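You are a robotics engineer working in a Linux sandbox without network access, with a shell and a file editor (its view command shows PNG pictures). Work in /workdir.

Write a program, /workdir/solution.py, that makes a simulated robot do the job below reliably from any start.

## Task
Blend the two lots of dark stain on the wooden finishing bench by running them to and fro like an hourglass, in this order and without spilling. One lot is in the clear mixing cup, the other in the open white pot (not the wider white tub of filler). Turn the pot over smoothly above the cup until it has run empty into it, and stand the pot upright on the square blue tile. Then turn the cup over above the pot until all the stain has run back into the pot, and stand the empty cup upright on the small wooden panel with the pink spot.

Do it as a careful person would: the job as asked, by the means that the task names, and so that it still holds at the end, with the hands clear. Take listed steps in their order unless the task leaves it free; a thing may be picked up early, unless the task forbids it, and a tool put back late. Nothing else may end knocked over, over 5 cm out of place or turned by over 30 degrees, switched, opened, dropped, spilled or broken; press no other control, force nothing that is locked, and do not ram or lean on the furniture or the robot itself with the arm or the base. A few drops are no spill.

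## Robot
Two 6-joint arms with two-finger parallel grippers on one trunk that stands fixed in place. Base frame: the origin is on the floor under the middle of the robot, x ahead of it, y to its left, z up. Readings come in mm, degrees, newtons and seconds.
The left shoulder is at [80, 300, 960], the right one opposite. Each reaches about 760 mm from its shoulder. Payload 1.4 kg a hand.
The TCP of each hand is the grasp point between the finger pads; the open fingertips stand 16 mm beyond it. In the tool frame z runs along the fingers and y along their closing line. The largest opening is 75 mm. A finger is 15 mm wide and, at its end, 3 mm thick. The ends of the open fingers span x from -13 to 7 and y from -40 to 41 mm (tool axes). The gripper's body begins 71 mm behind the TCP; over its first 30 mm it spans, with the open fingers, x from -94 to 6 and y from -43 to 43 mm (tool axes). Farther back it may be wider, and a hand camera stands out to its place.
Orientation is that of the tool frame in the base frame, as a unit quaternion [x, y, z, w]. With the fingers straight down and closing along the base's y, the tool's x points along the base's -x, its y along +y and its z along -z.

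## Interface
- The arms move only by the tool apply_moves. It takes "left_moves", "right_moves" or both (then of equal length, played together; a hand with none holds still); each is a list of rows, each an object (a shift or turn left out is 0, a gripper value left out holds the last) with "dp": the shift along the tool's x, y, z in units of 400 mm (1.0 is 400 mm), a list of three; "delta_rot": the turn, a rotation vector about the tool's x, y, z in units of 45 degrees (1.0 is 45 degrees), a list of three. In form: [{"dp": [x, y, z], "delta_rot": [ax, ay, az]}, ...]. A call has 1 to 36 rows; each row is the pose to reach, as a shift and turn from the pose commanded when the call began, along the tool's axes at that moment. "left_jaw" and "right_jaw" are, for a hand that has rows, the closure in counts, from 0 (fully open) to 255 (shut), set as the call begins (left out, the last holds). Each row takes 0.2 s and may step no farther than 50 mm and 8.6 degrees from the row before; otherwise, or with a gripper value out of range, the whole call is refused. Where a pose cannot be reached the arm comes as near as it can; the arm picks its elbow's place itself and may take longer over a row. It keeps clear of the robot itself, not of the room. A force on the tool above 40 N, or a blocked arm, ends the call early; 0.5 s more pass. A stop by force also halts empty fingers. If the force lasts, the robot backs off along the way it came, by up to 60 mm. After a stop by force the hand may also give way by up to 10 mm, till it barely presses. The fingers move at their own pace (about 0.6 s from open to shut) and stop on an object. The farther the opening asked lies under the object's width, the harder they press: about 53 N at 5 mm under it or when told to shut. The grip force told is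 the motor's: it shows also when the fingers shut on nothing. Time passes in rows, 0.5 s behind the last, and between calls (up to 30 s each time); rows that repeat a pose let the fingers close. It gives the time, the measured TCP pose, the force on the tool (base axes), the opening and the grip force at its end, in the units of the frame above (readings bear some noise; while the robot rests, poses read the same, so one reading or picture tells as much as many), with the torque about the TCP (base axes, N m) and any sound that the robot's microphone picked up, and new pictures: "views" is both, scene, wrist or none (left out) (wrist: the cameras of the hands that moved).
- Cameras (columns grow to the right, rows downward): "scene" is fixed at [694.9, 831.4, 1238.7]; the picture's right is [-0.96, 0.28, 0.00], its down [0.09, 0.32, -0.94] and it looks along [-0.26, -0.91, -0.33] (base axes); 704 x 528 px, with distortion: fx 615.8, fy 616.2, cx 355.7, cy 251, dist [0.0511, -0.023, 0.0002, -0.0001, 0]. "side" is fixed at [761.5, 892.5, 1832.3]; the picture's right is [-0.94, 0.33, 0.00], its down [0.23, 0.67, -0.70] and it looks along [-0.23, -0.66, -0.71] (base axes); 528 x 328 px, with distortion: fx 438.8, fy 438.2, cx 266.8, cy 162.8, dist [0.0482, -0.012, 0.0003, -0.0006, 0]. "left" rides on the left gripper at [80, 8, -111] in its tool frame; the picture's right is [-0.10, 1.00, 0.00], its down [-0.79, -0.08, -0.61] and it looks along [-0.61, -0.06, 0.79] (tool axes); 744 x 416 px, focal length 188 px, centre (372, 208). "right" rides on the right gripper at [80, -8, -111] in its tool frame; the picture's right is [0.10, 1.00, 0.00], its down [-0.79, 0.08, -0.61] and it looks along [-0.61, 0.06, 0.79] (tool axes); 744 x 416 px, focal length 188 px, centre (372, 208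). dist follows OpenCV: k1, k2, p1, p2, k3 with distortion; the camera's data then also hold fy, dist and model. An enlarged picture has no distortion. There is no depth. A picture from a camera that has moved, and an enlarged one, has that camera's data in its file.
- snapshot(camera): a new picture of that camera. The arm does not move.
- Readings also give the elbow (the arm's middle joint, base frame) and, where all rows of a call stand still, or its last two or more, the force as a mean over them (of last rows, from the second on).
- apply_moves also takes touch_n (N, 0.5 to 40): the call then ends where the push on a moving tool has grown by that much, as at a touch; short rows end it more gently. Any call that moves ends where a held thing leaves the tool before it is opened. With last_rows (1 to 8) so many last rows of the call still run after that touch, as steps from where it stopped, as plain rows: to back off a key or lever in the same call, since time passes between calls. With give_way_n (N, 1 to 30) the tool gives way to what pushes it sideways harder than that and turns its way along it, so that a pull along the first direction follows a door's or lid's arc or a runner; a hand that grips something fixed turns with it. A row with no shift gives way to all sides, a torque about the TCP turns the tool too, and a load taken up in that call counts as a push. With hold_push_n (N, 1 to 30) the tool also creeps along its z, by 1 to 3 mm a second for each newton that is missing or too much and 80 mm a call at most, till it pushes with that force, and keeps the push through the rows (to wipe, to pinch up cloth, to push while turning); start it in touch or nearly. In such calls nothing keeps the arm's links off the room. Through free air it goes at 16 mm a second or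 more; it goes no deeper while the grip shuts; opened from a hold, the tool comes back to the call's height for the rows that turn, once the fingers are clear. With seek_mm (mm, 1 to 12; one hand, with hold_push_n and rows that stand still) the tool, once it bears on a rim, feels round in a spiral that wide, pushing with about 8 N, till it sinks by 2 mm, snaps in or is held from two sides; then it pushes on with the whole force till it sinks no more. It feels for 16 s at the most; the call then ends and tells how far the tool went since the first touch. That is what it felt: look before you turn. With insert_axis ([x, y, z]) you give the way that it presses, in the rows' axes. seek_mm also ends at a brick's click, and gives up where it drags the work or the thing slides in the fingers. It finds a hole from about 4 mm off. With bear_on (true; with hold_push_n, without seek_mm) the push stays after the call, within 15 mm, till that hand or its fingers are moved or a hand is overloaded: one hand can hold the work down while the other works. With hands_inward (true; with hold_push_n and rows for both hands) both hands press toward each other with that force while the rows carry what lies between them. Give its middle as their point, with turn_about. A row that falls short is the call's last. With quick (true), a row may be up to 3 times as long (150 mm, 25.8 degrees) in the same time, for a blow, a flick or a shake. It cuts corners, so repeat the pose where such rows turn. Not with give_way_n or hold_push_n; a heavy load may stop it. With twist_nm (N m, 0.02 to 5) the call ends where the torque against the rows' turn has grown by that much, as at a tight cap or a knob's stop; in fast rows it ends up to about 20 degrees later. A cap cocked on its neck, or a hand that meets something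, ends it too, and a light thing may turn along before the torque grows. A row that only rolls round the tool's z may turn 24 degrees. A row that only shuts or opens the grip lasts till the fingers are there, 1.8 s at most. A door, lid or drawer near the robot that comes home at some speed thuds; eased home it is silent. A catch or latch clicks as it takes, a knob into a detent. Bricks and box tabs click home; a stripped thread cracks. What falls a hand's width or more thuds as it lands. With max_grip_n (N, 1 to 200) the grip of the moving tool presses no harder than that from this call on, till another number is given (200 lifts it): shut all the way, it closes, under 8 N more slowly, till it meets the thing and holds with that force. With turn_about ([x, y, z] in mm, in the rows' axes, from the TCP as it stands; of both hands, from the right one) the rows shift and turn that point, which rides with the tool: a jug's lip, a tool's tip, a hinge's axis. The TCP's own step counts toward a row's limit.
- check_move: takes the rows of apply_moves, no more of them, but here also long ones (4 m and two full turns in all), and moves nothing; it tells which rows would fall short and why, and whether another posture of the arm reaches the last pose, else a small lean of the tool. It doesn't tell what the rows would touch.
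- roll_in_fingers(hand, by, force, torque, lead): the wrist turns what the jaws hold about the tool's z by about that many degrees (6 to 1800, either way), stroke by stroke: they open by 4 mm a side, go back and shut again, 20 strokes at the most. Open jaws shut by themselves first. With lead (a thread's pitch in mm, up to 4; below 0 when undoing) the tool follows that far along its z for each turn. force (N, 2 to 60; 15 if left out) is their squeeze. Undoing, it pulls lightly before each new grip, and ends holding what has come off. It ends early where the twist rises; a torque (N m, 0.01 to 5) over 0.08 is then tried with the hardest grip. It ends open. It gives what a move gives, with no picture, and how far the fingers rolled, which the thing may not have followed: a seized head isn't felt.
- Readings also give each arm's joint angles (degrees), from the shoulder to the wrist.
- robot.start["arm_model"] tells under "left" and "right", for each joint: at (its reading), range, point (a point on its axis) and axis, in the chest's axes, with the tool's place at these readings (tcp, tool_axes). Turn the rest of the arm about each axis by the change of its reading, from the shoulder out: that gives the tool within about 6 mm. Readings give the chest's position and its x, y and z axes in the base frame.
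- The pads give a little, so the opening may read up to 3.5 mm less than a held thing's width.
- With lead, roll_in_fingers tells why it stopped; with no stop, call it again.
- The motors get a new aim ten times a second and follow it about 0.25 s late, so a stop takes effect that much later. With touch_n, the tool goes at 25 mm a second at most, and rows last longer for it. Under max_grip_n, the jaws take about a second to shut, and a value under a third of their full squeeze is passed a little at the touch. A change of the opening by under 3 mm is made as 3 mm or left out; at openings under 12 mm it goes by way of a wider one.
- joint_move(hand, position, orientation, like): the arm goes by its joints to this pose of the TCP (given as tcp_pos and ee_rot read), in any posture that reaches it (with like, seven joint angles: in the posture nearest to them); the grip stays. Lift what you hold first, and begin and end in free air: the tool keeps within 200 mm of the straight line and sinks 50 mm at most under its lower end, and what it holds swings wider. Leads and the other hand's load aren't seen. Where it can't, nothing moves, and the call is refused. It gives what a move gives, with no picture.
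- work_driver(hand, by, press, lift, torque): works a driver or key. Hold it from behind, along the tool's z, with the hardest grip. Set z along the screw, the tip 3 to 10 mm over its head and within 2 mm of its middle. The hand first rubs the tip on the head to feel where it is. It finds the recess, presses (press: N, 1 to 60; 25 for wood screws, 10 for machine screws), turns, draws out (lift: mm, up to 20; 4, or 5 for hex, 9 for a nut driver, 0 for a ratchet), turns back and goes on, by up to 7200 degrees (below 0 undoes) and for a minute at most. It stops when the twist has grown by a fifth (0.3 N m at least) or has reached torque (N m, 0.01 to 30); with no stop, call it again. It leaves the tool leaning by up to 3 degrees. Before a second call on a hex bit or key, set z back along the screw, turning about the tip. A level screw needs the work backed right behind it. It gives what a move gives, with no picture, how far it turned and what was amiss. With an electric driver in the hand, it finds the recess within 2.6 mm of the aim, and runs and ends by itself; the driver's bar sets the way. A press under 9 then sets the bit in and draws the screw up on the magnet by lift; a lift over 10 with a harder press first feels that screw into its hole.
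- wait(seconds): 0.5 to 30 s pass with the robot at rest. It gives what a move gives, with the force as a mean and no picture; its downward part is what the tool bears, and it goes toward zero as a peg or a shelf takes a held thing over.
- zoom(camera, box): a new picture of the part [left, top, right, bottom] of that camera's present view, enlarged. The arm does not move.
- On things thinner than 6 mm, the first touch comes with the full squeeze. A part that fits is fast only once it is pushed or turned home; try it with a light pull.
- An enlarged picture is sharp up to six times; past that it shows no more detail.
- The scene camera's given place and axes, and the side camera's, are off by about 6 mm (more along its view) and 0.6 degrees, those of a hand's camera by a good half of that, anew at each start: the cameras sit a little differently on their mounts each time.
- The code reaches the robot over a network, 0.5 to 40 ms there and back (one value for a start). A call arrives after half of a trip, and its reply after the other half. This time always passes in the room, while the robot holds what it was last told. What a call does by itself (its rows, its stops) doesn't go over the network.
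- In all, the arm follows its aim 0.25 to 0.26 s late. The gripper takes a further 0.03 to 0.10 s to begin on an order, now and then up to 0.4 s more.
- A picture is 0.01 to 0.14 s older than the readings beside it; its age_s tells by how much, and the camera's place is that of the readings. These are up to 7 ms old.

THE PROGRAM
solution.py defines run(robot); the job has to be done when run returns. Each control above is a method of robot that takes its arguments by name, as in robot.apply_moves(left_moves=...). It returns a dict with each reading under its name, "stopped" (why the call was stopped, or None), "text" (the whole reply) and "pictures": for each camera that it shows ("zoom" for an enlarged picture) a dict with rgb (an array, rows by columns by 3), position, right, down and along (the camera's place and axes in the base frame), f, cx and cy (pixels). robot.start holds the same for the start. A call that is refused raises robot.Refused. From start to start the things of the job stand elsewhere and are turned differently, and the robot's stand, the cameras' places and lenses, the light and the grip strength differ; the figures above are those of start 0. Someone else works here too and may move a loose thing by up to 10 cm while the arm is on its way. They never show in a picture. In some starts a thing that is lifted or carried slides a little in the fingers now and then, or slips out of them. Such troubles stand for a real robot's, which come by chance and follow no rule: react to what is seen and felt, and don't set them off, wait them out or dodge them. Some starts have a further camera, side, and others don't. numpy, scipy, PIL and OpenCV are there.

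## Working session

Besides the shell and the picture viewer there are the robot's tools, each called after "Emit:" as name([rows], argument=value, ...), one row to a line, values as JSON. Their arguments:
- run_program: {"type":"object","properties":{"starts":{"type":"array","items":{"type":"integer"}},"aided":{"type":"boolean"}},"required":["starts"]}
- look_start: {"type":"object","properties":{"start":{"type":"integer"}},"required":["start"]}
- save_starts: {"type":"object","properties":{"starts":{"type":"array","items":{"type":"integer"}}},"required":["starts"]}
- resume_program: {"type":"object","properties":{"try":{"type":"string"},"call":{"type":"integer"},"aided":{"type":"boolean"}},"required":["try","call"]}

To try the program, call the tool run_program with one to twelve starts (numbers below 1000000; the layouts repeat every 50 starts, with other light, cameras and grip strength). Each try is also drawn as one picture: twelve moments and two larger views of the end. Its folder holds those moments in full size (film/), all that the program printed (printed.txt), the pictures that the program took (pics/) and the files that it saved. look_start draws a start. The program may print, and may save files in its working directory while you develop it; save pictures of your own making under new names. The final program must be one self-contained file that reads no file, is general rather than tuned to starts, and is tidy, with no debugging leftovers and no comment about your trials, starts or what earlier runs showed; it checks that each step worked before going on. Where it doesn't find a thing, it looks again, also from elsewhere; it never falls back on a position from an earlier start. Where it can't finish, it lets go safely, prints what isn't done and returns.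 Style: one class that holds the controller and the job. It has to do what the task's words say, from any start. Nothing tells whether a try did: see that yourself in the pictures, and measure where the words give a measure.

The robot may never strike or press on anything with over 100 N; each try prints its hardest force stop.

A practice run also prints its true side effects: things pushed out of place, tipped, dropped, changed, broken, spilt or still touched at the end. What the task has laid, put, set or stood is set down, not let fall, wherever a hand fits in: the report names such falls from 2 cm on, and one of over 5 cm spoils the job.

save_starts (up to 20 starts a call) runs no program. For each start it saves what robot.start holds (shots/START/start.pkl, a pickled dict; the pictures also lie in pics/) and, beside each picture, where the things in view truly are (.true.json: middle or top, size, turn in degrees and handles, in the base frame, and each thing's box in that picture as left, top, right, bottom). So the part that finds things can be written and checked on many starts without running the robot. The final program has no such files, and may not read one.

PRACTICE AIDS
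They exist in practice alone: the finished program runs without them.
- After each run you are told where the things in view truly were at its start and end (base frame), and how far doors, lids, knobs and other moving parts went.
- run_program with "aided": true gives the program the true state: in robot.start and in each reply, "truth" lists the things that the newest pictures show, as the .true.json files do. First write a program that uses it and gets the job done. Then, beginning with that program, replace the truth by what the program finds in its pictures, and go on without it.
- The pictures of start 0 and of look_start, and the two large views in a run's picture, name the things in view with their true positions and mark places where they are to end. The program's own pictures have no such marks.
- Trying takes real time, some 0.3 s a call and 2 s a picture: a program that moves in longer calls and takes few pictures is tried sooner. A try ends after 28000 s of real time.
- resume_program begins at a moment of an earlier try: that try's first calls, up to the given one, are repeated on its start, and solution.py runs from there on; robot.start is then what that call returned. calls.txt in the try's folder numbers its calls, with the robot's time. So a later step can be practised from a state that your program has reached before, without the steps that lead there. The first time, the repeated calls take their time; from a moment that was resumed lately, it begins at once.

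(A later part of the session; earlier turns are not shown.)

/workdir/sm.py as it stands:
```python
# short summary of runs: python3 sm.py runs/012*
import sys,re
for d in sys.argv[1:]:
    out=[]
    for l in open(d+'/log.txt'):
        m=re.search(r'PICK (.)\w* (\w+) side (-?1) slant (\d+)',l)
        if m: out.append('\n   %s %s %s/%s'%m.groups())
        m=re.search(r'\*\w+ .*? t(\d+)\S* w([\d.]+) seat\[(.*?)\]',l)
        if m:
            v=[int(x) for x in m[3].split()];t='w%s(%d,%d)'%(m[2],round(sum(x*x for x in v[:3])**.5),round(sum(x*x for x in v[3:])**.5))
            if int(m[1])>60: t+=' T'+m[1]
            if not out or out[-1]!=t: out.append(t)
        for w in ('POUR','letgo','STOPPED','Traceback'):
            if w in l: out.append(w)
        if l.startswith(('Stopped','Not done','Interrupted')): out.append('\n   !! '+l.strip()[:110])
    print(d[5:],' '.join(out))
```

```bash
cd /workdir && ls && wc core.py && python3 sm.py runs/028* | head -120
```

```text
NOSIDE
__pycache__
an1.py
an2.py
an3.py
an4.py
an5.py
core.py
core_v1.py
core_v2.py
core_v3.py
core_v4.py
dev.py
dv.py
exp1.py
exp2.json
exp2.out
exp2.py
kin0.py
layouts.pkl
lib.py
mm.py
mont.py
pics
runs
shots
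sim.py
sim0.txt
sim1.txt
sim2.py
sim2.txt
sim3.txt
simp0.txt
simp1.txt
sm.py
solution.py
start0
t1.py
t2.py
t3.py
t4.py
t5.py
t6.py
t7.py
t8.py
t8a.txt
t8b.txt
tab.py
tab2.py
truecams.pkl
v
vis.py
 1082  6891 56211 core.py
028_start29 
   l cup 1/15 w5.1(12,7) w5.1(14,9) w5.1(21,9) w5.1(20,12) letgo 
   r pot -1/32 w6.7(2,3) w6.6(3,2) POUR w6.6(5,3) w5.4(6,5) w5.1(6,5) T113 w5.1(6,5) w5.1(7,5) letgo 
   r cup 1/26 w7.5(4,4) w7.4(3,4) POUR w7.4(2,4) w7.4(1,3) w6.7(2,3) T119 w6.7(1,3) w6.6(2,4) w6.6(2,3) letgo 
   l cup 1/38 w5.1(3,2) w5.1(4,1) w5.1(4,2) w5.1(5,2) letgo
028_start30 
   r pot 1/26 w8.7(2,2) w8.4(3,3) POUR w8.4(3,2) w8.4(4,2) w7.8(4,4) T114 w7.8(4,4) w7.8(4,3) w7.8(3,3) letgo 
   r cup 1/32 w6.4(4,3) POUR w6.4(3,5) w6.2(5,5) w5.9(5,5) T116 w5.9(4,4) w5.9(3,4) letgo 
   l cup -1/38 w6.4(5,6) w6.4(5,7) w6.4(4,6) letgo
028_start32 
   l cup 1/44 w5.9(4,7) w5.9(3,7) w5.9(5,5) w5.9(6,7) letgo 
   r pot 1/26 w6.3(5,5) w6.3(6,6) POUR w6.1(7,6) w6.1(5,4) w5.9(7,6) T109 w5.9(8,7) w5.9(6,5) w5.9(7,5) letgo 
   r cup 1/20 w6.1(7,2) w5.2(11,2) POUR w5.2(9,2) w5.2(8,1) w4.8(10,2) T106 w4.8(12,5) w4.8(8,5) w4.8(6,6) letgo 
   l cup -1/44 w6.3(3,3) w6.3(5,3) w6.3(6,3) w6.3(6,4) letgo
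028_start33 
   r pot -1/26 w5.3(5,6) w5.3(16,8) POUR w5.3(7,6) w5.0(7,6) T115 w5.0(9,6) w4.8(6,4) w4.8(6,5) letgo 
   r cup -1/32 w7.0(2,2) w7.0(1,2) POUR w7.0(1,3) w7.0(3,2) w6.2(2,3) T118 w6.2(1,2) w6.2(2,2) letgo 
   l cup 1/44 w5.0(6,4) w5.0(8,5) w5.0(9,4) w5.0(8,4) letgo
028_start34 
   r pot -1/20 w5.7(5,2) POUR w5.7(4,1) w5.2(6,2) T109 w5.2(5,1) w5.2(6,1) w5.2(6,2) letgo 
   r cup -1/32 w6.1(2,1) w5.9(2,2) POUR w5.9(3,1) w5.9(2,2) w5.5(4,0) T113 w5.5(3,1) w5.5(2,1) w5.5(4,2) letgo 
   l cup 1/44 w6.3(3,3) w6.3(4,4) w6.3(3,2) w6.3(3,3) letgo
028_start36 
   l cup 1/44 w6.4(3,4) w6.4(4,5) w6.4(4,6) letgo 
   r pot -1/26 w7.8(2,2) w7.6(2,2) POUR w7.6(2,2) w7.6(2,3) w7.1(2,4) T110 w7.1(2,3) w7.1(2,2) w7.1(2,3) letgo 
   r cup 1/26 w7.8(2,2) w7.8(4,3) POUR w7.8(2,3) w7.1(3,3) w6.7(3,2) T119 w5.8(6,3) w4.8(9,4) w4.8(10,5) letgo 
   l cup 1/44 w5.8(3,4) w5.5(4,4) w5.5(2,3) w5.5(1,3) letgo
028_start37 
   l cup -1/44 w7.0(4,4) w7.0(2,4) w7.0(3,5) w7.0(5,5) letgo 
   r pot 1/32 w8.1(2,6) w8.1(1,6) POUR w7.8(1,6) w7.8(1,5) w7.5(2,5) T114 w7.5(1,5) w7.5(2,4) letgo 
   r cup 1/32 w5.5(6,3) w5.5(5,4) POUR w5.5(5,3) w5.5(4,3) w5.2(5,2) T109 w5.2(6,4) w5.2(3,6) w5.2(4,5) letgo 
   l cup -1/44 w5.5(4,4) w5.5(5,4) letgo
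028_start38 
   l cup 1/44 w6.7(1,1) w6.7(1,0) letgo 
   r pot -1/26 w6.4(2,2) POUR w6.2(2,1) w6.2(1,1) w6.0(3,2) T117 w5.5(4,2) w5.4(4,2) letgo 
   r cup -1/32 w7.0(2,2) w6.8(2,1) POUR w6.8(2,1) w6.2(3,2) T118 w5.8(4,3) w5.8(6,2) letgo 
   l cup 1/44 w6.2(1,3) w6.2(2,1) w6.2(2,2) letgo
028_start39 
   l cup 1/38 w5.0(5,6) w5.0(6,6) letgo 
   r pot 1/26 w7.4(1,1) w7.1(1,1) POUR w7.1(1,1) w7.1(1,2) w6.8(2,3) T118 w6.8(2,2) w6.8(1,2) letgo 
   r cup 1/20 w7.1(2,0) w7.1(3,1) POUR w7.1(1,1) w6.5(1,1) T124 w6.5(1,1) w6.5(2,1) w6.2(2,2) letgo
028_start48 
   l cup 1/26 w6.4(2,2) w6.4(2,3) w6.2(2,4) w6.2(3,3) letgo 
   r pot 1/26 w5.6(5,7) POUR w5.3(5,6) w5.3(4,7) w5.0(5,7) T111 w5.0(5,6) w5.0(5,7) letgo 
   r cup -1/26 w7.0(8,8) w6.7(7,6) POUR w6.4(5,5) w6.4(8,5) w5.9(5,5) T115 w5.9(5,4) w5.9(5,3) letgo 
   l cup -1/38 w6.2(3,3) w6.2(2,3) w6.2(3,2) letgo
028_start49 
   r pot 1/20 w5.9(4,6) POUR w5.9(5,5) w5.9(4,5) w5.7(5,6) T114 w5.7(5,5) w5.7(4,7) w5.7(4,6) letgo 
   r cup 1/20 w5.9(5,4) POUR w5.9(4,4) w5.9(5,5) w5.5(4,4) T109 w5.5(5,4) w5.5(4,4) letgo 
   l cup -1/44 w5.9(3,3) w5.7(4,4) letgo
028_start9 
   r pot -1/26 w5.6(1,1) w5.5(1,1) POUR w5.5(2,0) w5.5(2,2) w5.2(2,2) T105 w5.2(1,2) w5.2(2,4) w5.2(2,3) letgo 
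   r cup 1/26 w4.2(5,4) w4.2(6,5) POUR w4.2(5,6) w4.2(4,6) w3.9(5,5) T107 w3.9(5,5) w3.7(4,5) letgo 
   l cup -1/38 w5.7(10,12) w5.7(11,13) w5.7(13,15) letgo
```

```bash
cd /workdir && sed -n 1,420p core.py
```

```text
"""Blend two lots of stain: pot into cup, pot onto the tile, cup into pot, cup onto the panel.

Both vessels are wider than the jaws open, so they are pinched by the wall and tipped with the grip on top.
The arms are read some degrees off, so one Kalman filter follows the arms' offsets, the cameras' mounts, the
places of the things and the seat of the held vessel, from their outlines in all cameras.
Units are mm, degrees and newtons; poses are 4 x 4 matrices in the base frame.
"""
import math
from itertools import product

import cv2
import numpy as np
from numpy.linalg import inv, norm
from scipy.ndimage import maximum_filter
from scipy.spatial.transform import Rotation

X, Y, Z = np.eye(3)

# The arms.
HANDS = {'left': 1, 'right': -1}
SHOULDER = {hand: np.array([60.0, 300.0 * s, 960.0]) for hand, s in HANDS.items()}
JOINT_RANGE = np.array([[-148, 173], [-88, 118], [2, 175], [-88, 88], [2, 178], [-118, 118]], float)
UPPER_ARM, FOREARM, ELBOW_STRAIGHT = 264.0, math.hypot(245, 60), math.degrees(math.atan2(60, 245))
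TOOL_AHEAD = np.array([[0.0, 0, 1], [0, 1, 0], [-1, 0, 0]])
FRICTION = np.array([0.2, 0.62, 0.58, 0.5, 0.28, 0.22])  # degrees that each joint trails its command
STIFFNESS = np.array([80.0, 80, 80, 10, 10, 10])         # N m per radian
JAW_OPEN, JAW_SHUT, OPENING = 130, 255, 37.0
LINK_RADIUS, LEAST_BEND = 42.0, 6.0
WRIST_BALLS = np.array([[0, 0, a, b, 1 - a - b, 0] for a, b in ((0.3, 0.7), (0.15, 0.85), (0, 1), (0, 0.5), (0, 0))])

# The things: outline (radius at foot and top, height), the room they take, and their weight.
BENCH = 850.0
THINGS = {
    'tub': dict(foot=63.3, top=64.3, height=100.0, radius=64.0, tall=100.0),
    'can': dict(foot=31.8, top=31.8, height=48.0, radius=32.0, tall=148.0, raised=3.0),  # by its blue band
    'pot': dict(foot=40.8, top=45.2, height=100.0, radius=45.0, tall=100.0, weight=1.05),
    'cup': dict(foot=32.7, top=43.9, height=90.0, radius=44.0, tall=90.0, weight=0.6),
    'tile': dict(half=49.4, height=7.0, radius=71.0, tall=7.0),
    'panel': dict(foot=21.2, top=21.2, height=0.01, radius=97.0, tall=18.0, raised=18.0),  # by its pink spot
}
# Their colours against the bench's wood: least and most warmth, brightness and greenness.
WHITE = ((-0.34, -0.5, -0.06), (-0.11, 0.6, 0.05))
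TINTS = {
    'tub': WHITE,
    'can': ((-2, -2, -0.2), (-0.7, 0, 0.1)),
    'pot': WHITE,
    'cup': ((-0.4, -4, -0.1), (0, 0.05, 0.05)),
    'tile': ((-0.6, -0.2, -0.1), (-0.25, 0.8, 0.03)),
    'panel': ((-0.2, -0.5, -0.4), (0.08, 0.4, -0.11)),
}
VESSELS, GOALS = ('pot', 'cup'), ('tile', 'panel')
LOT_WEIGHT = 0.5
CAN_NECK, CAN_HEIGHT, WALL_PAST_CAN = 14.0, 186.0, 85.0

# The job.
GRIP_DEPTH = {44: 12.0, 38: 9.0, 32: 6.0, 26: 4.5, 20: 3.0, 15: 2.0}  # below the rim, by the fingers' slant
GRIP_FAVOUR = {44: 1.0, 38: 0.97, 32: 0.9, 26: 0.75, 20: 0.45, 15: 0.2}
CARRY_HEIGHT = 62.0
SAFE_TILT, EMPTY_TILT, LEAST_TILT, FULL_TILT = 24.0, 99.0, 106.0, 130.0
COMFORT = 0.35  # below this ease, a vessel is first stood on a handier place
# Where the left hand's camera looks from (the right one's is the mirror image): x, y, z and heading.
LOOKOUTS = [(400, 300, 1130, -28), (450, 170, 1150, -10), (440, 250, 1190, -50), (460, 330, 1150, 0)]
PROBE = 0.01  # the step by which the filter takes its derivatives


def rot(axis, degrees):
    """The turn about an axis by an angle, or by each of an array of angles."""
    x, y, z = axis
    cross, angle = np.array([[0, -z, y], [z, 0, -x], [-y, x, 0]]), np.radians(degrees)[..., None, None]
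    return np.eye(3) + np.sin(angle) * cross + (1 - np.cos(angle)) * (cross @ cross)


def frame(turn, place):
    pose = np.zeros(np.broadcast_shapes(np.shape(turn)[:-2], np.shape(place)[:-1]) + (4, 4))
    pose[..., :3, :3], pose[..., :3, 3], pose[..., 3, 3] = turn, place, 1
    return pose


def shifted(pose, by):
    return frame(pose[..., :3, :3], pose[..., :3, 3] + by)


def carried(pose, points):
    """Points given in a frame (or a stack of frames), in the frame's parent."""
    return points @ np.swapaxes(pose[..., :3, :3], -1, -2) + pose[..., None, :3, 3]


def nudge(step):
    """The poses for rows of [rotation vector, shift]."""
    return frame(Rotation.from_rotvec(np.radians(step[..., :3])).as_matrix(), step[..., 3:])


def step_between(start, end):
    """[rotation vector, shift] from one pose to another, in the axes of the first."""
    change = inv(start) @ end
    turn = np.degrees(Rotation.from_matrix(change[..., :3, :3]).as_rotvec())
    return np.concatenate([turn, change[..., :3, 3]], -1)


def line(start, end, mm, degrees, gentle=False):
    """Poses from start (left out) to end, in steps of at most the given size."""
    step = step_between(start, end)
    count = max(norm(step[3:]) / mm, norm(step[:3]) / degrees)
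    count = max(1, math.ceil(count * (1.5 if gentle else 1)))
    share = np.arange(1, count + 1) / count
    if gentle:
        share = share * share * (3 - 2 * share)
    return list(start @ nudge(share[:, None] * step))


def pointing(heading, slant):
    """The tool's orientation with the fingers along a heading and slanting down."""
    return rot(Z, heading) @ rot(Y, slant) @ TOOL_AHEAD


def arm_chain(hand, angles):
    """The tool's pose, and the joints' places and axes, at these joint angles (or rows of them)."""
    s, q = HANDS[hand], np.moveaxis(angles, -1, 0)
    links = ((SHOULDER[hand], -s * Z, q[0]), ((20, 0, 0), Y, q[1]), ((0, 0, 264), Y, q[2] - 90),
             ((245, 0, 60), Y, q[3]), ((74, 0, 0), s * Z, q[4] - 90), ((0, 0, 0), -s * X, q[5]))
    turn, place, places, axes = rot(Z, 0 * q[0]), 0, [], []
    for offset, axis, angle in links:
        place = place + turn @ offset
        places.append(place)
        axes.append(turn @ axis)
        turn = turn @ rot(axis, angle)
    return frame(turn @ TOOL_AHEAD, place + turn @ (166.3, 0, -44)), np.stack(places, -2), np.stack(axes, -2)


def tool_at(hand, angles):
    return arm_chain(hand, angles)[0]


def joints_for(hand, tool):
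    """The joint angles for a pose of the tool (or a stack of poses); out of reach, the nearest that there are."""
    s, turn = HANDS[hand], tool[..., :3, :3]
    x, y, z = np.moveaxis(tool[..., :3, 3] - turn @ (44, 0, 166.3) - SHOULDER[hand], -1, 0)
    swing = np.arctan2(y, x)
    rest = rot(Z, -np.degrees(swing)) @ turn @ TOOL_AHEAD.T
    pitch, yaw = np.arctan2(-rest[..., 2, 0], rest[..., 0, 0]), np.arcsin(np.clip(rest[..., 1, 0], -1, 1))
    roll = np.arctan2(-rest[..., 1, 2], rest[..., 1, 1])
    out, up = np.hypot(x, y) - 20 - 74 * np.cos(pitch), z + 74 * np.sin(pitch)
    cosine = (out ** 2 + up ** 2 - UPPER_ARM ** 2 - FOREARM ** 2) / (2 * UPPER_ARM * FOREARM)
    bend = np.arccos(np.clip(cosine, -1, math.cos(math.radians(LEAST_BEND))))
    lean = np.arctan2(out, up) - np.arctan2(FOREARM * np.sin(bend), UPPER_ARM + FOREARM * np.cos(bend))
    angles = np.degrees(np.stack([-s * swing, lean, bend, pitch - lean - bend, s * yaw, -s * roll], -1))
    return angles + (0, 0, ELBOW_STRAIGHT, 90 - ELBOW_STRAIGHT, 90, 0)


def block(xs, ys, zs):
    return np.array([(x, y, z) for x in xs for y in ys for z in zs], float)


def hand_parts(opening):
    """Convex parts of a hand as points in the tool frame: fingers, rail, motor, wrist and camera."""
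    fingers = [np.vstack([block((low, 7), (s * opening / 2, s * (opening / 2 + thick)), (z,))
                          for z, low, thick in ((16, -9, 3), (-8, -20, 9), (-30, -40, 19), (-52, -85, 30))])
               for s in (1, -1)]
    rail = block((-94, -44, 6), (-45, -22, 0, 22, 45), (-55, -75, -95))
    motor = block((-132, -100), (-34, 0, 34), (-105, -140, -180))
    wrist = block((-78, -44, -10), (-34, 0, 34), (-101, -135, -170, -200))
    camera = np.vstack([block((25, 50, 100), (-20, 0, 20), (-120,)), block((82,), (-20, 0, 20), (-104, -138))])
    return fingers + [rail, motor, wrist, camera]


HAND_POINTS = np.vstack(hand_parts(OPENING))


def tube(start, end):
    """Points round a link of the arm."""
    ball = np.vstack([np.eye(3), -np.eye(3), block((-.58, .58), (-.58, .58), (-.58, .58))]) * LINK_RADIUS
    return (np.linspace(start, end, 2 + int(norm(end - start) // 70))[:, None] + ball).reshape(-1, 3)


def body(thing):
    """Points on a round thing's wall, in its own frame."""
    shape = THINGS[thing]
    angle, share = (a.ravel() for a in np.meshgrid(np.arange(16) * math.pi / 8, np.linspace(0, 1, 6)))
    radius = shape['foot'] + (shape['top'] - shape['foot']) * share
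    return np.stack([radius * np.cos(angle), radius * np.sin(angle), shape['tall'] * share], 1)


def outline(thing, eye, count):
    """Points and tangents of a thing's outline seen from each eye, all in the thing's frame."""
    shape, along = THINGS[thing], (np.arange(count) + 0.5) / count
    height = shape['height']
    if 'half' in shape:
        normal = np.repeat([X, Y, -X, -Y], count, 0)
        tangent = np.cross(Z, normal)
        points = shape['half'] * (normal + 0.92 * np.tile(2 * along - 1, 4)[:, None] * tangent)
        points = points + np.where(eye @ normal.T > shape['half'], 0, height)[..., None] * Z
        return points, np.broadcast_to(tangent, points.shape)
    flare, eye_height = (shape['top'] - shape['foot']) / height, eye[:, 2:]
    bearing = np.arctan2(eye[:, 1:2], eye[:, :1])
    near = np.arccos(np.clip((shape['foot'] + flare * eye_height) / np.hypot(eye[:, :1], eye[:, 1:2]), -1, 1))
    near_arc, far_arc = near * (2 * along - 1), math.pi + (math.pi - near) * (2 * along - 1)
    foot_arc = np.where(eye_height > 0, near_arc, far_arc)
    top_arc = np.where((eye_height > height) & (thing != 'can'), far_arc, near_arc)
    angle = bearing + np.hstack([foot_arc, near + 0 * along, top_arc, -near + 0 * along])
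    z = height * np.concatenate([0 * along, along, 0 * along + 1, along[::-1]]) + 0 * angle
    cos, sin, radius = np.cos(angle), np.sin(angle), shape['foot'] + flare * z
    tangent = np.where(np.repeat([False, True, False, True], count)[:, None],
                       np.stack([flare * cos, flare * sin, 1 + 0 * z], -1), np.stack([-sin, cos, 0 * z], -1))
    return np.stack([radius * cos, radius * sin, z], -1), tangent


def pixels(view, points):
    """Where points of the camera's frame show in its picture."""
    depth = np.maximum(points[..., 2], 1.0)
    x, y = points[..., 0] / depth, points[..., 1] / depth
    if 'dist' in view:
        k1, k2, p1, p2, k3 = view['dist']
        r2 = np.minimum(x * x + y * y, 1.0)
        gain = 1 + r2 * (k1 + r2 * (k2 + r2 * k3))
        x, y = (x * gain + 2 * p1 * x * y + p2 * (r2 + 2 * x * x),
                y * gain + 2 * p2 * x * y + p1 * (r2 + 2 * y * y))
    return np.stack([view['f'] * x + view['cx'], view.get('fy', view['f']) * y + view['cy']], -1)


def sample(image, where):
    """The image's values at pixels of any array shape; outside of it, zero."""
    flat = np.clip(where.reshape(-1, 2), -9, 9999).astype(np.float32)
    padded = np.vstack([flat, np.zeros((-len(flat) % 512, 2), np.float32)]).reshape(-1, 512, 2)
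    values = cv2.remap(image, padded, None, cv2.INTER_LINEAR).reshape((-1,) + image.shape[2:])
    return values[:len(flat)].reshape(where.shape[:-1] + image.shape[2:])


def colours(rgb):
    """Warmth, brightness and greenness on a log scale, so that their steps don't depend on the light."""
    r, g, b = np.moveaxis(np.log(cv2.GaussianBlur(rgb.astype(np.float32), (0, 0), 0.8) + 10), -1, 0)
    return np.stack([r - b, (r + g + b) / 3, g - (r + b) / 2], -1)


def contrast(thing, step):
    """How well a step of colour, outside less inside, suits the edge of a thing; 1 is a clear edge."""
    warm, bright, green = np.moveaxis(step, -1, 0)
    if thing in ('pot', 'tub'):
        return np.maximum(np.abs(warm) / 0.2, np.abs(bright) / 0.6)
    if thing == 'cup':
        return np.maximum(warm, 0) / 0.12 + np.maximum(bright, 0) / 0.5
    return green / 0.15 if thing == 'panel' else warm / 0.4


def contour(view, thing, poses, count):
    """For poses of a thing in a camera's frame: its outline's points, their pixels, outward normals,
    pixels per mm, and whether each is in sight."""
    points, tangents = outline(thing, inv(poses)[:, :3, 3], count)
    ahead = carried(poses, points)
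    where = pixels(view, ahead)
    run = pixels(view, carried(poses, points + tangents)) - where
    normal = run[..., ::-1] * (1, -1) / (norm(run, axis=-1, keepdims=True) + 1e-9)
    normal *= np.sign((normal * (where - where.mean(1, keepdims=True))).sum(-1, keepdims=True))
    in_sight = (ahead[..., 2] > 40) & (sample(view['free'][thing], where) > norm(ahead, axis=-1) - 20)
    return points, where, normal, view['f'] / np.maximum(ahead[..., 2], 40), in_sight


def match(view, thing, poses, slack, wood=None):
    """How well a picture shows a thing at each pose, give or take slack: 1 clearly, 0 hidden, below 0 not."""
    _, where, normal, scale, in_sight = contour(view, thing, poses, 6)
    gap = np.maximum(1.5, slack * scale)[..., None] * normal
    inner = sample(view['colours'], where - gap)
    edge = np.clip(contrast(thing, sample(view['colours'], where + gap) - inner), 0, 1)
    if wood is not None:
        tint = inner - wood
        edge *= np.maximum(0, 1 - norm((tint - np.clip(tint, *TINTS[thing])) / (0.1, 0.5, 0.06), axis=-1))
    return ((edge - 0.35) * in_sight).mean(1) / 0.65


def edges(view, thing, where, normal, reach):
    """How far along each normal, within reach pixels, the picture has the thing's edge, and how clear that is."""
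    steps = np.linspace(-1, 1, 25)
    offsets, half = reach[:, None] * steps, np.maximum(1.0, reach / 7)[:, None]
    outer, inner = (sample(view['colours'], where[:, None] + (offsets + side)[..., None] * normal[:, None])
                    for side in (half, -half))
    edge = np.maximum(contrast(thing, outer - inner), 0).reshape(4, -1, len(steps))
    edge = (edge + (edge[:, np.r_[0, :edge.shape[1] - 1]] + edge[:, np.r_[1:edge.shape[1], -1]]) / 2) / 2
    edge = edge.reshape(offsets.shape)
    best = (np.sqrt(edge) * np.exp(-steps ** 2 / 2)).argmax(1)[:, None]
    peak, middle = np.take_along_axis(edge, best, 1), np.take_along_axis(offsets, best, 1)
    weight = np.maximum(edge - 0.6 * peak, 1e-9) * (np.abs(offsets - middle) <= 1.5 * half)
    return (weight * offsets).sum(1) / weight.sum(1), np.minimum(peak[:, 0], 1)


def cover(free, view, points):
    """Enter a convex body, given in the camera's frame, in a map of how far each pixel sees."""
    points = points[points[:, 2] > 12]
    if len(points) > 3:
        hull = cv2.convexHull(np.clip(pixels(view, points), -4000, 4000).astype(np.int32))
        mask = cv2.fillConvexPoly(np.zeros(free.shape, np.uint8), hull, 1)
        cv2.polylines(mask, [hull], True, 1, 5)
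        np.minimum(free, norm(points, axis=1).min(), out=free, where=mask > 0)


def seat_for(vessel, side, slant):
    """A vessel's pose in the tool frame when its left (side 1) or right wall is pinched at a slant."""
    shape = THINGS[vessel]
    flare = math.degrees(math.atan2(shape['top'] - shape['foot'], shape['height']))
    return inv(frame(rot(X, -side * flare) @ pointing(0, slant),
                     (4, side * (shape['top'] - 3.5), shape['height'] - GRIP_DEPTH[slant])))


def side_of(seat):
    return -1 if seat[1, 3] > 0 else 1


def lifted(hand, pose, height=CARRY_HEIGHT):
    """An upright vessel's pose raised; far out it is also drawn back, so that the arm needn't stretch for it."""
    out = norm((pose[..., :3, 3] - SHOULDER[hand])[..., :2], axis=-1, keepdims=True)
    return shifted(pose, height * (Z - np.interp(out, (570, 640), (0, 0.35)) * pose[..., :3, 0]))


def pouring(vessel, side, mouth, way, tilt):
    """A vessel's pose at a tilt, with its lip over another's mouth and its wall clear of that rim.

    The way of pouring is the heading that the vessel turns about, its spin round its own axis, how far short
    of the mouth it begins, and its extra height. Each may be an array, as may the tilt.
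    """
    heading, spin, short, rise, tilt = np.broadcast_arrays(*way, tilt)
    shape, share, ahead = THINGS[vessel], np.minimum(1.0, tilt / 120), rot(Z, heading)
    tipped = ahead @ rot(X, side * tilt)
    place = (mouth - tipped @ (0, -side * shape['top'], shape['height'])
             - ahead[..., 0] * (short * np.maximum(0.0, 1 - tilt / 45))[..., None]
             + ahead[..., 1] * (side * (22 - 10 * share))[..., None])
    wall = carried(frame(tipped, place), body(vessel)) - mouth
    lowest = (wall[..., 2] + 1.5 * np.maximum(0, norm(wall[..., :2], axis=-1) - 54)).min(-1)
    lift = np.maximum(24.0 + rise, 17 - lowest)
    return frame(tipped @ rot(Z, side * spin * share), place + lift[..., None] * Z)


def park_pose(hand):
    """Above the bench's front edge, where the hand is out of the way and its camera sees the whole bench."""
    return frame(pointing(-28 * HANDS[hand], 52), (400, 300 * HANDS[hand], 1130))


def best_of(options):
    return max(options, key=lambda option: option[0])


class StainBlender:
    """Drives the robot, keeps track of the things on the bench, and does the job."""

    def __init__(self, robot):
        self.robot, self.readings = robot, robot.start
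        self.cameras = list(robot.start['pictures'])
        self.random = np.random.default_rng(0)

        self.command = {hand: self.read_pose(hand) for hand in HANDS}
        self.sliding = {hand: np.zeros(6) for hand in HANDS}  # the way each joint last went
        self.trailing = {hand: np.zeros(6) for hand in HANDS}  # what friction and load don't explain
        self.parked = set()
        self.held = self.holder = self.seat = self.pinch = None
        self.lots = {'pot': 1, 'cup': 1}
        self.drained = set()  # vessels that were turned over once without the pictures confirming the pour

        spreads = {hand: (1.0, 1.3, 1.3, 1.8, 1.6, 2.5) for hand in HANDS}
        for camera in self.cameras:
            spreads[camera, 'mount'] = (0.4, 0.4, 0.4, 2, 2, 3) if camera in HANDS else (0.6, 0.6, 0.6, 5, 5, 9)
        spreads.update({thing: (15, 15, 10) for thing in THINGS}, seat=(1,) * 6)
        ends = np.cumsum([len(spread) for spread in spreads.values()])
        self.at = {name: slice(end - len(spreads[name]), end) for name, end in zip(spreads, ends)}
        self.state = np.zeros(ends[-1])
        self.doubt = np.diag(np.concatenate(list(spreads.values())) ** 2.0)
        self.level = {}   # the height of each known thing's foot
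        self.shown = {}   # how clearly the last pictures showed each
        self.wood = {}    # the bench's colour in each camera
        self.front = None  # the least x at which something stood at the start
        self.views = []

    # Where things are.

    def read_pose(self, hand):
        return frame(Rotation.from_quat(self.readings[hand + '_ee_rot']).as_matrix(), self.readings[hand + '_tcp_pos'])

    def joints(self, hand):
        return np.delete(self.readings[hand + '_joint angles'], 2)

    def tool(self, hand):
        return tool_at(hand, self.joints(hand) + self.state[self.at[hand]])

    def seat_now(self):
        """The held vessel's pose in the tool frame, with its x turned to the fingers."""
        seat = nudge(self.state[self.at['seat']]) @ self.seat
        across = np.cross(seat[:3, 2], Z)
        across /= norm(across)
        return frame(np.stack([np.cross(across, seat[:3, 2]), across, seat[:3, 2]], 1), seat[:3, 3])

    def place_of(self, thing):
        if thing == self.held:
            return (self.tool(self.holder) @ self.seat_now())[:3, 3]
        return np.append(self.state[self.at[thing]][:2], self.level[thing])

    def top_of(self, thing):
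        foot = BENCH if thing in GOALS else self.level[thing]
        return np.append(self.place_of(thing)[:2], foot + THINGS[thing]['tall'])

    def level_at(self, thing, place):
        """The height of a thing's foot if it stood at this place."""
        if thing in VESSELS:
            for goal in GOALS:
                if goal in self.level and norm(place[:2] - self.place_of(goal)[:2]) < 55:
                    return self.top_of(goal)[2]
        return BENCH + THINGS[thing].get('raised', 0)

    def reset(self, name, value, spread):
        """Start the filter's entry afresh."""
        at = self.at[name]
        self.state[at], self.doubt[at, :], self.doubt[:, at] = value, 0, 0
        self.loosen(name, spread)

    def loosen(self, name, spread):
        self.doubt[self.at[name], self.at[name]] += np.diag(np.square(spread))

    def poses(self, states):
        """The poses of all cameras and known things for each of these states of the filter."""
        tools = {hand: tool_at(hand, self.joints(hand) + states[:, self.at[hand]]) for hand in HANDS}
        poses = {}
        for view in self.views:
            name, pose = view['name'], view['pose']
            if name in HANDS:
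                pose = tools[name] @ inv(tool_at(name, self.joints(name))) @ pose
```

```bash
cd /workdir && sed -n 420,760p core.py
```

```text
                pose = tools[name] @ inv(tool_at(name, self.joints(name))) @ pose
            poses[name] = pose @ nudge(states[:, self.at[name, 'mount']])
        for thing, level in self.level.items():
            x, y, turn = states[:, self.at[thing]].T
            poses[thing] = nudge(np.stack([0 * x, 0 * x, turn, x, y, 0 * x + level], 1))
        if self.held:
            poses[self.held] = tools[self.holder] @ nudge(states[:, self.at['seat']]) @ self.seat
        return poses

    # Seeing.

    def look(self):
        """Take pictures with all cameras and bring the filter up to date."""
        self.readings = self.robot.wait(seconds=0.5)
        self.views = []
        for name in self.cameras:
            picture = self.robot.snapshot(camera=name)['pictures'][name]
            axes = np.stack([picture['right'], picture['down'], picture['along']], 1)
            self.views.append(dict(picture, name=name, colours=colours(picture['rgb']), free={},
                                   pose=frame(Rotation.from_matrix(axes).as_matrix(), picture['position'])))
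        self.take_in()

    def take_in(self):
        for hand in HANDS:
            self.loosen(hand, (0.15, 0.2, 0.2, 0.3, 0.25, 0.3))
        for thing in self.level:
            self.loosen(thing, (1, 1, 1))
        self.loosen('seat', (2.5, 2.5, 2.5, 2, 1, 2))
        slack = {view['name']: 10 if self.level else 45 if view['name'] in HANDS else 22 for view in self.views}
        self.mask_arms()
        for thing in THINGS:
            self.mask_things(thing)
            if thing != self.held:
                self.search(thing, slack)
        for thing in self.level:
            self.mask_things(thing)
        self.fit()

    def mask_arms(self):
        """Note for each picture how far each pixel sees past the arms."""
        poses, parts = self.poses(self.state[None]), []
        for hand in HANDS:
            tool, places, _ = arm_chain(hand, self.joints(hand) + self.state[self.at[hand]])
            parts += [carried(tool, part) for part in hand_parts(self.readings[hand + '_width'])[:-1]]
            parts += [tube(places[k], places[k + 1]) for k in (1, 2, 3)]
        for view in self.views:
            free = np.zeros(view['rgb'].shape[:2], np.float32)
            free[3:-3, 3:-3] = 1e4
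            for points in parts:
                cover(free, view, carried(inv(poses[view['name']][0]), points))
            view['past arms'] = free
            bench = carried(inv(poses[view['name']][0]), block(range(540, 760, 10), range(-300, 300, 10), (BENCH,)))
            bench = pixels(view, bench[bench[:, 2] > 40])
            bench = bench[sample(free, bench) > 5e3] if len(bench) else bench
            if view['name'] not in self.wood and len(bench) > 200:
                self.wood[view['name']] = np.median(sample(view['colours'], bench), 0)

    def mask_things(self, thing):
        """Note for each picture how far each pixel sees past the arms and past all tall things but this one."""
        poses = self.poses(self.state[None])
        for view in self.views:
            view['free'][thing] = free = view['past arms'].copy()
            for other in self.level:
                if other != thing and other not in GOALS:
                    cover(free, view, carried(inv(poses[view['name']][0]) @ poses[other][0], body(other)))

    def scan(self, thing, slack, middle, reach):
        """Where the pictures together show a thing best within reach of a place, and how clearly."""
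        pitch, poses = 7.0, self.poses(self.state[None])
        turns = np.arange(0, 90, 15) if thing == 'tile' else [0]
        xs, ys = (m + pitch * np.arange(-(r // pitch), r // pitch + 1) for m, r in zip(middle, reach))
        grid = np.stack(np.meshgrid(xs, ys, turns, indexing='ij'), -1)
        x, y, turn = grid.reshape(-1, 3).T
        level = np.full(len(x), self.level_at(thing, np.zeros(2)))
        total = np.zeros(grid.shape[:3])
        for other in self.level:
            if other in (thing, self.held):
                continue
            apart = np.hypot(x - self.place_of(other)[0], y - self.place_of(other)[1])
            if thing in VESSELS and other in GOALS:
                level[apart < 55] = self.top_of(other)[2]
            elif not (thing in GOALS and other in VESSELS):
                total -= 9 * (apart < 65).reshape(total.shape)
        candidates = nudge(np.stack([0 * x, 0 * x, turn, x, y, level], 1))
        for view in self.views:
            batches = np.array_split(inv(poses[view['name']][0]) @ candidates, 1 + len(x) // 8000)
            score = np.concatenate([match(view, thing, batch, 5.0, self.wood.get(view['name'])) for batch in batches])
            score = np.maximum(score, -0.15).reshape(total.shape)
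            size = 2 * int(slack[view['name']] // pitch) + 1
            total += 0.9 * maximum_filter(score, (size, size, 1)) + 0.1 * score
        return grid.reshape(-1, 3)[total.argmax()], total.max()

    def search(self, thing, slack):
        """Find a thing that is unknown, or no longer where it was."""
        needed = 0.7 if thing in VESSELS else 0.4
        if thing in self.level:
            was = self.place_of(thing)[:2]
            needed = max(needed, 1.15 * self.scan(thing, slack, was, (7, 7))[1] + 0.15)
            place, clear = self.scan(thing, slack, was, (140, 140))
            if norm(place[:2] - was) < 12:
                return
        else:
            place, clear = self.scan(thing, slack, (640, 60), (220, 420 if thing in VESSELS else 520))
        if clear > needed:
            self.reset(thing, place, (12, 12, 8))
            self.level[thing] = self.level_at(thing, place)

    def align(self, view, thing, relative):
        """The pose, among those that the filter allows, at which one picture shows a thing best."""
        slope = step_between(relative[0], relative[1:]) / PROBE
        root = np.linalg.cholesky(slope.T @ self.doubt @ slope + 1e-4 * np.eye(6))
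        best = np.zeros(6)
        for count, spread, slack in ((700, 1.4, 7.0), (250, 0.5, 4.0), (150, 0.2, 2.0)):
            tries = best + spread * self.random.normal(size=(count, 6)) * np.linspace(0, 1, count)[:, None] ** 0.3
            score = match(view, thing, relative[0] @ nudge(tries @ root.T), slack)
            k = (score - 0.004 * (tries ** 2).sum(1)).argmax()
            best = tries[k]
        return relative[:1] @ nudge(root @ best), score[k]

    def fit(self):
        """Update the filter by the outlines in all pictures: first by the clear ones, then by all that agree."""
        prior, sureness = self.state.copy(), inv(self.doubt)
        probes = np.vstack([0 * prior, PROBE * np.eye(len(prior))])
        pairs = [(view, thing) for view in self.views for thing in self.level]
        seeds = {}
        for turn, reach_mm in enumerate((3, 3, 3, 4, 3, 2.5, 2)):
            poses = self.poses(self.state + probes)
            normal_matrix, pull = sureness.copy(), sureness @ (prior - self.state)
            for k, (view, thing) in enumerate(pairs):
                relative = inv(poses[view['name']]) @ poses[thing]
                if turn == 0:
                    seeds[k] = self.align(view, thing, relative)
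                guess, score = seeds[k] if turn < 3 else (relative[:1], match(view, thing, relative[:1], 4.0)[0])
                if score < (0.3 if turn < 3 else 0.05) and (thing, view['name']) != (self.held, self.holder):
                    continue
                points, where, normal, scale, in_sight = (a[0] for a in contour(view, thing, guess, 12))
                reach = 1.0 + reach_mm * scale
                offset, clear = edges(view, thing, where, normal, reach)
                along = ((pixels(view, carried(relative, points)) - where) * normal).sum(-1)
                miss, slope = offset - along[0], (along[1:] - along[0]).T / PROBE
                weight = in_sight * clear / (0.8 + 2 * scale ** 2)
                weight = weight / (1 + (miss / (reach * (4.0, 1.5, 0.8, 0.4)[min(turn, 3)])) ** 2)
                normal_matrix += slope.T @ (weight[:, None] * slope)
                pull += slope.T @ (weight * miss)
            self.state += np.linalg.solve(normal_matrix, pull)
        self.doubt = inv(normal_matrix)
        poses = self.poses(self.state[None])
        self.shown = {thing: {view['name']: match(view, thing, inv(poses[view['name']]) @ poses[thing], 3.0)[0]
                              for view in self.views} for thing in self.level}

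    # Moving.

    def sag(self, hand, q):
        """How far the held vessel bends each joint's spring."""
        if hand != self.holder:
            return 0.0
        tool, places, axes = arm_chain(hand, q)
        middle = (tool @ self.seat @ (0, 0, 40, 1))[:3]
        weight = THINGS[self.held]['weight'] + LOT_WEIGHT * self.lots[self.held]
        return np.degrees((np.cross(middle - places, weight * Z) * axes).sum(1) / 1000 / STIFFNESS)

    def send(self, hand, poses, **options):
        """Command poses, one to a row. A call that ends early raises InterruptedError."""
        for first in range(0, len(poses), 36):
            rows = np.array(poses[first:first + 36])
            options[hand + '_moves'] = [dict(delta_rot=list(step[:3] / 45), dp=list(step[3:] / 400))
                                        for step in step_between(self.command[hand], rows)]
            self.readings, self.command[hand] = self.robot.apply_moves(**options), rows[-1]
            if self.readings['stopped'] or norm(self.read_pose(hand)[:3, 3] - rows[-1][:3, 3]) > 60:
                self.command[hand] = self.read_pose(hand)
                raise InterruptedError(self.readings['stopped'] or f'the {hand} arm fell short')

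    def follow(self, hand, path, learn=0.8, **options):
        """Take the tool through true poses, leading each soft joint by its friction and its load."""
        self.parked.discard(hand)
        q, rows = self.joints(hand), [self.command[hand]]
        for pose in path:
            before, q = q, joints_for(hand, pose) - self.state[self.at[hand]]
            self.sliding[hand] = np.clip(self.sliding[hand] + (q - before) / 0.08, -1, 1)
            lead = q + FRICTION * self.sliding[hand] + self.sag(hand, q) + self.trailing[hand]
            lead = np.clip(lead, JOINT_RANGE[:, 0] + 1.5, JOINT_RANGE[:, 1] - 1.5)
            lead[2] = max(lead[2], ELBOW_STRAIGHT + LEAST_BEND - 2)
            rows += line(rows[-1], tool_at(hand, lead), 46, 8)
        self.send(hand, rows[1:], **options)
        self.trailing[hand] = np.clip(self.trailing[hand] + learn * (q - self.joints(hand)), -2.5, 2.5)

    def glide(self, hand, corners, mm=None, **options):
        """Go straight from corner to corner, easing into and out of each."""
        mm = mm or (20 if hand == self.holder else 35)
        corners = [self.tool(hand)] + list(corners)
        path = [pose for start, end in zip(corners, corners[1:]) for pose in line(start, end, mm, mm / 6, gentle=True)]
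        self.trailing[hand] *= 0.6
        self.follow(hand, path + path[-1:], **options)

    def settle(self, hand, pose, within=2.0):
        """Close in on a pose that the tool has nearly reached."""
        for _ in range(4):
            miss = step_between(self.tool(hand), pose)
            if norm(miss[3:]) < within and norm(miss[:3]) < within / 2:
                return
            self.follow(hand, line(self.tool(hand), pose, 6, 1.5) + [pose])

    def travel(self, hand, end):
        self.glide(hand, self.route(hand, self.tool(hand), end))

    def work_jaws(self, hand, counts):
        self.send(hand, [self.command[hand]] * 5, **{hand + '_jaw': counts})

    def park_all(self, but=None):
        for hand in HANDS:
            if hand != but and hand not in self.parked:
                self.travel(hand, park_pose(hand))
                self.parked.add(hand)

    def raise_hands(self):
        """From the start, lift both hands in front of the bench and turn their cameras to it."""
        for hand in HANDS:
            raised = frame(pointing(0, 80), (min(350, self.tool(hand)[0, 3]), 300 * HANDS[hand], 1020))
            corners = [self.joints(hand), joints_for(hand, raised), joints_for(hand, park_pose(hand))]
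            path = [tool_at(hand, q) for a, b in zip(corners, corners[1:]) for q in np.linspace(a, b, 9)[1:]]
            self.follow(hand, path, learn=0, **{hand + '_jaw': JAW_OPEN})
            self.parked.add(hand)

    # Planning. An ease of 1 leaves ample room and reach; 0 or less can't be done.

    @staticmethod
    def inward(hand, place):
        way = (SHOULDER[hand] - place) * (1, 1, 0)
        return way / norm(way)

    def heading(self, hand, place, side):
        """The heading at which the arm points straight at that side of a vessel."""
        out = place - SHOULDER[hand]
        return math.degrees(math.atan2(out[1], out[0]) + side * math.asin(42 / norm(out[:2])))

    def load(self, hand):
        return carried(self.seat_now(), body(self.held)) if hand == self.holder else None

    def room(self, points, hand, but=()):
        """The least gap between points and the bench, the things on it, the wall past them and the other hand."""
        other = park_pose('left' if hand == 'right' else 'right')[:3, 3]
        posts = [(other[:2] - (35, 0), 100, other[2] - 30, 2000)]
        posts += [(self.place_of(thing), THINGS[thing]['radius'], BENCH, self.top_of(thing)[2])
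                  for thing in self.level if thing != self.held and thing not in but]
        x, y, z = np.moveaxis(points, -1, 0)
        gaps = [z - BENCH]
        if 'can' in self.level:
            can = self.place_of('can')
            posts.append((can, CAN_NECK, BENCH, BENCH + CAN_HEIGHT))
            gaps.append(np.maximum(y - can[1] + WALL_PAST_CAN, can[0] - WALL_PAST_CAN - x))
        for middle, radius, low, high in posts:
            beside, above = np.hypot(x - middle[0], y - middle[1]) - radius, np.maximum(low - z, z - high)
            gaps.append(np.where((beside > 0) & (above > 0), np.hypot(beside, above), np.maximum(beside, above)))
        return np.min(gaps, 0).min(-1)

    def ease(self, hand, tools, load=None, but=(), load_but=()):
        """The ease of each of these poses of the tool, with a load given as points in the tool frame."""
        true_angles = joints_for(hand, tools)
        q = true_angles - self.state[self.at[hand]]
        reach = np.minimum((np.minimum(q, true_angles)[..., 2] - ELBOW_STRAIGHT - LEAST_BEND - 2) / 30,
                           (np.minimum(q - JOINT_RANGE[:, 0], JOINT_RANGE[:, 1] - q).min(-1) - 3) / 2)
        gap = np.minimum(self.room(carried(tools, HAND_POINTS), hand, but),
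                         self.room(WRIST_BALLS @ arm_chain(hand, true_angles)[1], hand, but) - LINK_RADIUS)
        if load is not None:
            gap = np.minimum(gap, self.room(carried(tools, load), hand, but + load_but))
        return np.minimum(1.0, np.minimum(reach, (gap - 4) / 24))

    def route(self, hand, start, end):
        """The corners of a short and clear way for the tool, over things or round them."""
        load, ends = self.load(hand), np.array([start, end])
        lacks = 1 - self.ease(hand, ends, load)

        def leg(a, b):
            tools = np.array([a] + line(a, b, 14, 6))
            near = np.maximum(0, 1 - norm(tools[:, None, :3, 3] - ends[:, :3, 3], axis=-1) / 120)
            return (self.ease(hand, tools, load) + (near * lacks).max(1)).min()

        def detours(pose):
            back = self.inward(hand, pose[:3, 3])
            steps = block((0, 50, 110, 170), (0, 60, 130), (0, -60, 60)) @ [Z, back, np.cross(Z, back)]
            return [(ease, corner) for corner in shifted(pose, steps) if (ease := leg(pose, corner)) > 0.2]

        def length(corners):
            return norm(np.diff([pose[:3, 3] for pose in (start, *corners, end)], axis=0), axis=1).sum()

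        best = (leg(start, end), ())
        if best[0] < 0.8:
            pairs = [(min(out, into), (a, b)) for (out, a), (into, b) in product(detours(start), detours(end))]
            for ease, corners in sorted(pairs, key=lambda pair: length(pair[1])):
                if min(ease, 0.8) > best[0]:
                    best = best_of([best, (min(ease, leg(*corners)), corners)])
        if best[0] < 0.2:
            raise RuntimeError(f'there is no clear way for the {hand} hand')
        corners = [start, *best[1], end]
        return [b for a, b in zip(corners, corners[1:]) if not np.allclose(a, b)] or [end]

    def plan_stand(self, hand, vessel, seat, place):
        """The ease and the best pose for taking or standing a vessel at a place."""
        offsets = np.arange(-48, 49, 6)
        poses = frame(rot(Z, self.heading(hand, place, side_of(seat)) + offsets), place)
        ease = np.minimum(self.ease(hand, poses @ inv(seat), but=(vessel,)),
                          self.ease(hand, lifted(hand, poses) @ inv(seat), carried(seat, body(vessel)), (vessel,)))
        ease -= 0.004 * np.abs(offsets * ease)
        return ease.max(), poses[ease.argmax()]

    def plan_pour(self, hand, vessel, seat, receiver):
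        """The ease of pouring into a receiver, the last tilt, and the way to do it (see pouring)."""
        side, mouth = side_of(seat), self.top_of(receiver)
        short = np.clip(norm((mouth - SHOULDER[hand])[:2]) - 590, 0, 50)
        tilts = np.concatenate([np.arange(0, LEAST_TILT - 10, 16), np.arange(LEAST_TILT, FULL_TILT + 1, 4)])
        ways = np.array(list(product(self.heading(hand, mouth, side) + np.arange(-40, 41, 10), (0, -14, -28),
                                     [short], (0, 15))))
        tools = pouring(vessel, side, mouth, ways.T[..., None], tilts) @ inv(seat)
        ease = self.ease(hand, tools, carried(seat, body(vessel)), (vessel,), (receiver,))
        ease = np.minimum.accumulate(ease, 1)[:, tilts >= LEAST_TILT]
        tilts = tilts[tilts >= LEAST_TILT]
        favour = np.interp(tilts, (LEAST_TILT, 116, FULL_TILT), (0.5, 0.9, 1)) * (1 - ways[:, 3:] / 75)
        ease -= np.abs(ease) * (1 - favour)
        way, tilt = np.unravel_index(ease.argmax(), ease.shape)
        return ease.max(), tilts[tilt], ways[way]

    def plan_grip(self, hand, vessel, places, receiver=None):
        """The ease and the best seat for standing a vessel at all these places and pouring into a receiver."""
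        best = (0.0, None)
        for (slant, favour), side in product(GRIP_FAVOUR.items(), (1, -1)):
            seat, ease = seat_for(vessel, side, slant), 1.0
            for place in places:
                if ease * favour > best[0]:
                    ease = min(ease, self.plan_stand(hand, vessel, seat, place)[0])
            if receiver and ease * favour > best[0]:
                ease = min(ease, self.plan_pour(hand, vessel, seat, receiver)[0])
            best = best_of([best, (ease * favour, seat)])
        return best

    def nearest_hand(self, thing):
        return min(HANDS, key=lambda hand: norm(self.place_of(thing) - SHOULDER[hand]))

    def free_places(self, vessel):
        """Bare places on the bench between the arms, each with its favour, which is less near the bench's edge."""
        places = block(self.front + np.arange(0, 160, 20), np.arange(-200, 201, 20), (BENCH,))
        gap = np.min([norm((places - self.place_of(thing))[:, :2], axis=1) - THINGS[thing]['radius']
```

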